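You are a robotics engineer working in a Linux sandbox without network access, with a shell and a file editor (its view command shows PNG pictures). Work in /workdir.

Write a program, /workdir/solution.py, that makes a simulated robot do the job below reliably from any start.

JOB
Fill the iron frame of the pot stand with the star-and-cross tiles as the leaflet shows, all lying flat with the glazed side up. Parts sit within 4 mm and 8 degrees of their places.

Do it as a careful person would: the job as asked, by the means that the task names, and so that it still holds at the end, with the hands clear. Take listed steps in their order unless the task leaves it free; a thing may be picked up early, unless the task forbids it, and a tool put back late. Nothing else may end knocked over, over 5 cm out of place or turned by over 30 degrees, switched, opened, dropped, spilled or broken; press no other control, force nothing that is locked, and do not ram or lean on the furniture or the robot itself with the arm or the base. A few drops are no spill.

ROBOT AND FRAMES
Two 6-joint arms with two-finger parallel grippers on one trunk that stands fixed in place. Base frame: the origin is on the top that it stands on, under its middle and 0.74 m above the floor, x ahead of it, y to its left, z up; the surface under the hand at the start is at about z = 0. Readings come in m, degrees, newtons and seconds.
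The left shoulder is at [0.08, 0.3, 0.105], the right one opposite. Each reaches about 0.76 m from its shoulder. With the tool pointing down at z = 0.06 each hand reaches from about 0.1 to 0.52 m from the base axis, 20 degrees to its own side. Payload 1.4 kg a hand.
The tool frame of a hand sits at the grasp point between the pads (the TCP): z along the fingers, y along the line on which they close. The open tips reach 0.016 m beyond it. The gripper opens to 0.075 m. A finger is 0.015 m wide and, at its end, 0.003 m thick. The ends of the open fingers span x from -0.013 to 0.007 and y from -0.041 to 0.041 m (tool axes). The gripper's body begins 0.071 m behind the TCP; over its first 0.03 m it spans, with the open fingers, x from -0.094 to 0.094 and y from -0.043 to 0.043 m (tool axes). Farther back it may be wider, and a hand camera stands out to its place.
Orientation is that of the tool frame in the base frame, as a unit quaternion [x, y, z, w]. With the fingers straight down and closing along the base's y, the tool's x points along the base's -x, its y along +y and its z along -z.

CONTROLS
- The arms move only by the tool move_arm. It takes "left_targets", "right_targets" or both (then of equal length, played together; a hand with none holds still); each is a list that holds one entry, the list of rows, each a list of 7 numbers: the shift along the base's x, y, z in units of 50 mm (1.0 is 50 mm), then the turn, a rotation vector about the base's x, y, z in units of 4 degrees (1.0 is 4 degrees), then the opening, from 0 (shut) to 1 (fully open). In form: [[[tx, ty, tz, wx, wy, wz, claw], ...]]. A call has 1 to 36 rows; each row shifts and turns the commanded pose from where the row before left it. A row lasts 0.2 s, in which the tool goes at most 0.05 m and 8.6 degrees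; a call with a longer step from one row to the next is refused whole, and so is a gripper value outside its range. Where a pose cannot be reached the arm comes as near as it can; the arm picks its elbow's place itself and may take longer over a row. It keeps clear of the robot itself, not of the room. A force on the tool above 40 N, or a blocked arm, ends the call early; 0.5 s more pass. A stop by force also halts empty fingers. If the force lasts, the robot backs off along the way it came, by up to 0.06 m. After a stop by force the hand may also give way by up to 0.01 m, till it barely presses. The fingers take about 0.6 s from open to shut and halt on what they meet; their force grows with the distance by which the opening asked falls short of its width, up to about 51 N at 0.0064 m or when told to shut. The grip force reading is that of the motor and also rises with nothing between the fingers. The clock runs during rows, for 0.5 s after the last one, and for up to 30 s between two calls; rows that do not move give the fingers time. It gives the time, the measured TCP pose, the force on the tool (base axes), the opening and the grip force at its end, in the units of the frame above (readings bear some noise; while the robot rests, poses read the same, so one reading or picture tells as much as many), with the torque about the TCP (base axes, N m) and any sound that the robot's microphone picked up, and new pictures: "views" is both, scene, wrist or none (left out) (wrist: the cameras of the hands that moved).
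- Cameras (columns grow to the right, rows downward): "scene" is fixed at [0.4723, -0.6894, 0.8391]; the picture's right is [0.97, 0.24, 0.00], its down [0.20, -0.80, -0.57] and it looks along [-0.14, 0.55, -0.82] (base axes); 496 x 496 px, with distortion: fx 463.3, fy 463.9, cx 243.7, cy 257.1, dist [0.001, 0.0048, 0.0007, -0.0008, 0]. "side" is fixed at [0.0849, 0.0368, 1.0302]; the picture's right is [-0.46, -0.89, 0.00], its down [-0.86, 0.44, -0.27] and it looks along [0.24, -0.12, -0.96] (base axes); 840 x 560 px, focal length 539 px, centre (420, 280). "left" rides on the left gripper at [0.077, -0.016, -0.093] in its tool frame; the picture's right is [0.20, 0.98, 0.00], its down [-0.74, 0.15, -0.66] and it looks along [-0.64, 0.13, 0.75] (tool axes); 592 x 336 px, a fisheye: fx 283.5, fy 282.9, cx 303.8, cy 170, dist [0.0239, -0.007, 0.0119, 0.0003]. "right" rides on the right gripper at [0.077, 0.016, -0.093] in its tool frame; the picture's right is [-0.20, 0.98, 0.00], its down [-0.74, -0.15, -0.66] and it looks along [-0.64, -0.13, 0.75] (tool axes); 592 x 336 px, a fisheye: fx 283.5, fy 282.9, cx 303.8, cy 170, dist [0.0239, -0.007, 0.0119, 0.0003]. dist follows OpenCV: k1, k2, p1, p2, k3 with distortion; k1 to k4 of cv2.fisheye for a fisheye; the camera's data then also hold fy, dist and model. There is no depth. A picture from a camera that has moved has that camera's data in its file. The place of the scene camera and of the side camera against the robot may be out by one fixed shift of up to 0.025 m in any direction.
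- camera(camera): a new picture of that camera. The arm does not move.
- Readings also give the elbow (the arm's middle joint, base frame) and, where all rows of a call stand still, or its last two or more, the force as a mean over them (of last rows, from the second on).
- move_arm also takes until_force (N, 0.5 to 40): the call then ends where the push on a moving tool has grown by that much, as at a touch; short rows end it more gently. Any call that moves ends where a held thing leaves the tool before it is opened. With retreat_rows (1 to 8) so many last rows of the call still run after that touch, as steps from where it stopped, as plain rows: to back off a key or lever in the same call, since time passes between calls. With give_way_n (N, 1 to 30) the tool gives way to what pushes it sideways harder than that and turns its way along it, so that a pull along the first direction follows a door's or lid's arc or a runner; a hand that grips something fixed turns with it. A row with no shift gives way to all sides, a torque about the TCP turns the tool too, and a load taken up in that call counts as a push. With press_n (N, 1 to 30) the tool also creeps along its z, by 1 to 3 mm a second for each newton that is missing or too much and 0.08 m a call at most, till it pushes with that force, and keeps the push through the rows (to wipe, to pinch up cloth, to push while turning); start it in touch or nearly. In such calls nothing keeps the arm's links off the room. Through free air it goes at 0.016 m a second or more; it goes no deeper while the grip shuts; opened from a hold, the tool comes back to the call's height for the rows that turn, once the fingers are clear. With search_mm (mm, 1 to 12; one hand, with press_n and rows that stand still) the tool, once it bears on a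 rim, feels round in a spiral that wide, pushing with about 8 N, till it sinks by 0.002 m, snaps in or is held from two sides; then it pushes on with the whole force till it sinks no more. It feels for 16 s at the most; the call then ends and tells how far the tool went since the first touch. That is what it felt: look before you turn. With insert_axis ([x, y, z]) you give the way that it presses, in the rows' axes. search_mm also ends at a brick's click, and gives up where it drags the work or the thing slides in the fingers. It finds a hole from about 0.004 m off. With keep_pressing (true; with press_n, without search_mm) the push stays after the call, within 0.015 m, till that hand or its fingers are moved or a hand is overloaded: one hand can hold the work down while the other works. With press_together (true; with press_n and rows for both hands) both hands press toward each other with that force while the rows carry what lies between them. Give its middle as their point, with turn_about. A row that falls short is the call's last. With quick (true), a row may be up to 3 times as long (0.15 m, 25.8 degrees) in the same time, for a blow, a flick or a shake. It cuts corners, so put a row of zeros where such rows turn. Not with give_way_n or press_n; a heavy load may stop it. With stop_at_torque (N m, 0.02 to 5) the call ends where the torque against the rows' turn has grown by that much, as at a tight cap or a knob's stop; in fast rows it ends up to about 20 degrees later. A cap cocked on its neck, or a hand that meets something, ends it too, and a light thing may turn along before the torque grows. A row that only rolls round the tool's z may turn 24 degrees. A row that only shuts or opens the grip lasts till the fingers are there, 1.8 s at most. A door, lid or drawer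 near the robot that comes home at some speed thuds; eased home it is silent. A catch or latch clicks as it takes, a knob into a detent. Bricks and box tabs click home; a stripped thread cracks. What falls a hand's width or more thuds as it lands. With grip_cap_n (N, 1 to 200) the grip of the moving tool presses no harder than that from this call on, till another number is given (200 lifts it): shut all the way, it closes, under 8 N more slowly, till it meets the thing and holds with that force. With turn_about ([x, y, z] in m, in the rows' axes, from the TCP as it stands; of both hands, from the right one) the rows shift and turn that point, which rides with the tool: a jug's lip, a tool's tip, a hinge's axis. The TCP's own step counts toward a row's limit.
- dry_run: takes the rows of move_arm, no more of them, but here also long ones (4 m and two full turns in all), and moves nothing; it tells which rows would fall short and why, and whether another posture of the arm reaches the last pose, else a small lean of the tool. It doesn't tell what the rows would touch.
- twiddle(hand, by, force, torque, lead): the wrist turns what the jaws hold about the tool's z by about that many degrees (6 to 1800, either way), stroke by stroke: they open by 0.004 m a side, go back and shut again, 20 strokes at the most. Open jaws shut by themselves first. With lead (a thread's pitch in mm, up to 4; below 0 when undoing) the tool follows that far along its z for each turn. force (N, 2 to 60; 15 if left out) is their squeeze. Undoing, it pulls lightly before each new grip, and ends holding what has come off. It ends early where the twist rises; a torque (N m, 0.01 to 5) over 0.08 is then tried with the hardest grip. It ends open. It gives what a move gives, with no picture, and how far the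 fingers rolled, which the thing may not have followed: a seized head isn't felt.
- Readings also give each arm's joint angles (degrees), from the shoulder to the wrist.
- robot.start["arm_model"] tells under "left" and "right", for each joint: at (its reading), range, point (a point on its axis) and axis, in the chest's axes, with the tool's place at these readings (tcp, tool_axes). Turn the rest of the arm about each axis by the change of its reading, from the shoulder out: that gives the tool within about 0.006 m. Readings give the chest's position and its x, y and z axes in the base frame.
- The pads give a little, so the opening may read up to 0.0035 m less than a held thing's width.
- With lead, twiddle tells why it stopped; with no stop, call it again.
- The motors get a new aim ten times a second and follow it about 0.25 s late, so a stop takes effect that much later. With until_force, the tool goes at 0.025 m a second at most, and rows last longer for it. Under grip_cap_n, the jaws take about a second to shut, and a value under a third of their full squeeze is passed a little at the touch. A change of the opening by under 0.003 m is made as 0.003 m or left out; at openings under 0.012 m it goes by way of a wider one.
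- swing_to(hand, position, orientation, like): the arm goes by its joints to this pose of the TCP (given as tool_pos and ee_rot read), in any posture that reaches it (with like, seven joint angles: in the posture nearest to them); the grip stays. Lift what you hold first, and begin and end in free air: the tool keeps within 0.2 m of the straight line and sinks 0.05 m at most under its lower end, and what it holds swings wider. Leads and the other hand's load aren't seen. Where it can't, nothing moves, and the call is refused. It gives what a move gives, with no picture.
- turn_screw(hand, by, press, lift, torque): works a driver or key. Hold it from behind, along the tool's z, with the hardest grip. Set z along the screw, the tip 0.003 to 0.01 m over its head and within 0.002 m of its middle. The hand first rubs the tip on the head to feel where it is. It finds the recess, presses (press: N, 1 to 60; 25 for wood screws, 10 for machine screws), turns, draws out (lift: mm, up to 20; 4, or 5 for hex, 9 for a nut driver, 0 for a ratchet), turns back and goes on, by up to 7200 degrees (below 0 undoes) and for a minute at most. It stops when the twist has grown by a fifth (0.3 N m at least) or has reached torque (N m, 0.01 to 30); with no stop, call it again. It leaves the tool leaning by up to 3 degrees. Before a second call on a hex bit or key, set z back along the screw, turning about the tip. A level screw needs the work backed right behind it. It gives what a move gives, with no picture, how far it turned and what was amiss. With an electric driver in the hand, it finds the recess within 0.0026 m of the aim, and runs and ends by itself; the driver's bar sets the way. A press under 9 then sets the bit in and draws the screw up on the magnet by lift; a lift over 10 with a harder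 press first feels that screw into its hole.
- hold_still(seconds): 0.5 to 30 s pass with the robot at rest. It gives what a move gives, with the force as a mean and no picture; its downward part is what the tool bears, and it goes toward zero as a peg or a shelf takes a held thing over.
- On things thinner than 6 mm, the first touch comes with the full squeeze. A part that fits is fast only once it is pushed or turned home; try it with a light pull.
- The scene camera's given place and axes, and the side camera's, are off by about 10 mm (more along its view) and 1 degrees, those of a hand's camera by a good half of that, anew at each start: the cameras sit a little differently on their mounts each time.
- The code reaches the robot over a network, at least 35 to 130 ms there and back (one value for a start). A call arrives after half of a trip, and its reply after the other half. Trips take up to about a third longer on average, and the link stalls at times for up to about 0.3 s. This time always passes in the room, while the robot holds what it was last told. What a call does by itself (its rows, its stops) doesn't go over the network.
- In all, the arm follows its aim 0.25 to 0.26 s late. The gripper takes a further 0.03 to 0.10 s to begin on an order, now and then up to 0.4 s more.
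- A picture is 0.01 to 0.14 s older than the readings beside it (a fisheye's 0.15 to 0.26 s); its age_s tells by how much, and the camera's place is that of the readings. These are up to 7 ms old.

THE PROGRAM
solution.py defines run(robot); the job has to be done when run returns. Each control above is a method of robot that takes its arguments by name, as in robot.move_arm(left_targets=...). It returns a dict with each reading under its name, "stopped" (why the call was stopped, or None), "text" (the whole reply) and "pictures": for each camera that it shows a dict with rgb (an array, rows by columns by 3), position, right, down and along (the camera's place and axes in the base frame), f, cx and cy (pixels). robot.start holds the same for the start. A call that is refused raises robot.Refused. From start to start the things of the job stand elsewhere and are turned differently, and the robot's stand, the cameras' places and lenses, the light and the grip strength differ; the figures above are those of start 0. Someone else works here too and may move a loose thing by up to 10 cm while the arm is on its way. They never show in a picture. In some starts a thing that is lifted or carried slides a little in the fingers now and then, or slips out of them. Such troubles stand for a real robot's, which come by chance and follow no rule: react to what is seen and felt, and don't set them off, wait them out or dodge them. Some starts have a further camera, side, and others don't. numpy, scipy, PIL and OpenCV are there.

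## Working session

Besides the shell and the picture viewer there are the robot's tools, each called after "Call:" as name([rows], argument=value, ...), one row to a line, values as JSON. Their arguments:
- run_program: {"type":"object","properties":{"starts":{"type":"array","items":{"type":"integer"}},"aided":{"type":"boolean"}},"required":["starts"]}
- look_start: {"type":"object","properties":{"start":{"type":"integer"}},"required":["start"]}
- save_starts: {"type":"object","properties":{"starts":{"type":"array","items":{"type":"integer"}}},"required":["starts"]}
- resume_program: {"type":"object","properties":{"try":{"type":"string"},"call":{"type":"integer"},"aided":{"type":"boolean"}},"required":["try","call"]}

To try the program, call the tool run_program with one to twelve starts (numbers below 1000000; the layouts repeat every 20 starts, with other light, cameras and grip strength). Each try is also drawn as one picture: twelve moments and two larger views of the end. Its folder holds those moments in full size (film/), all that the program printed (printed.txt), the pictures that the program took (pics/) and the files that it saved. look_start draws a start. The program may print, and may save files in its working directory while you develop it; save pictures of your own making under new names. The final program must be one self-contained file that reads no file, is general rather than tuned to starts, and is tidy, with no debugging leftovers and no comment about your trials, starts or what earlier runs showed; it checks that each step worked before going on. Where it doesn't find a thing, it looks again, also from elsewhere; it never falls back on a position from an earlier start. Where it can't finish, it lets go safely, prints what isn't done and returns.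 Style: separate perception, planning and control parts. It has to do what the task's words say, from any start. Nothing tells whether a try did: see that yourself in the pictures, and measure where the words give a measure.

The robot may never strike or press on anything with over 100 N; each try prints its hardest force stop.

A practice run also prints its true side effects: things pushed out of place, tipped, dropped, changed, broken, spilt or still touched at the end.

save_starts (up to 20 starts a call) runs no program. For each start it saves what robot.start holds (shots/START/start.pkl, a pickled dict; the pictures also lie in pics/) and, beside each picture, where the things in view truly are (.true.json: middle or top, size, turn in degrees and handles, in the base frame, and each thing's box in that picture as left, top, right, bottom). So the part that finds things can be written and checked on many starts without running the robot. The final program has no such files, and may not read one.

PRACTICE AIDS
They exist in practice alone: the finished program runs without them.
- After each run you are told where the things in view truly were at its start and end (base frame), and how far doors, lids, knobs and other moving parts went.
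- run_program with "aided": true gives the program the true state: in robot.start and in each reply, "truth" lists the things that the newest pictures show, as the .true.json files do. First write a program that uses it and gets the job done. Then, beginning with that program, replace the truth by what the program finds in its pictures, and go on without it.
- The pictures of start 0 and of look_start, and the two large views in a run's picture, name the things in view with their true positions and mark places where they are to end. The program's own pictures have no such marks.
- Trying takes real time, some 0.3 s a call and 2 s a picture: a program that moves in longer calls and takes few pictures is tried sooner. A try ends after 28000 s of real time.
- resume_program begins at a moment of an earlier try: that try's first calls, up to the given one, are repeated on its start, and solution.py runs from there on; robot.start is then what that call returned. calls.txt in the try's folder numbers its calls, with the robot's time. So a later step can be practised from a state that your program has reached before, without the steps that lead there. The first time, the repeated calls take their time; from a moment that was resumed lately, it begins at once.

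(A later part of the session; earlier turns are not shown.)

View /workdir/v/a.png

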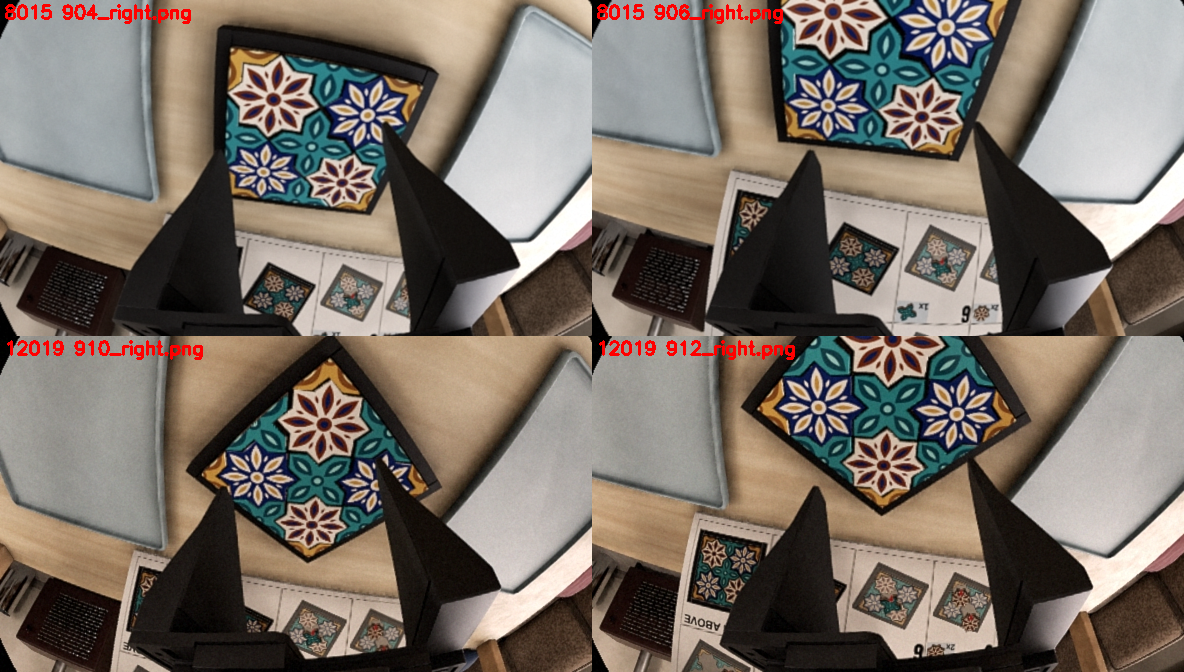

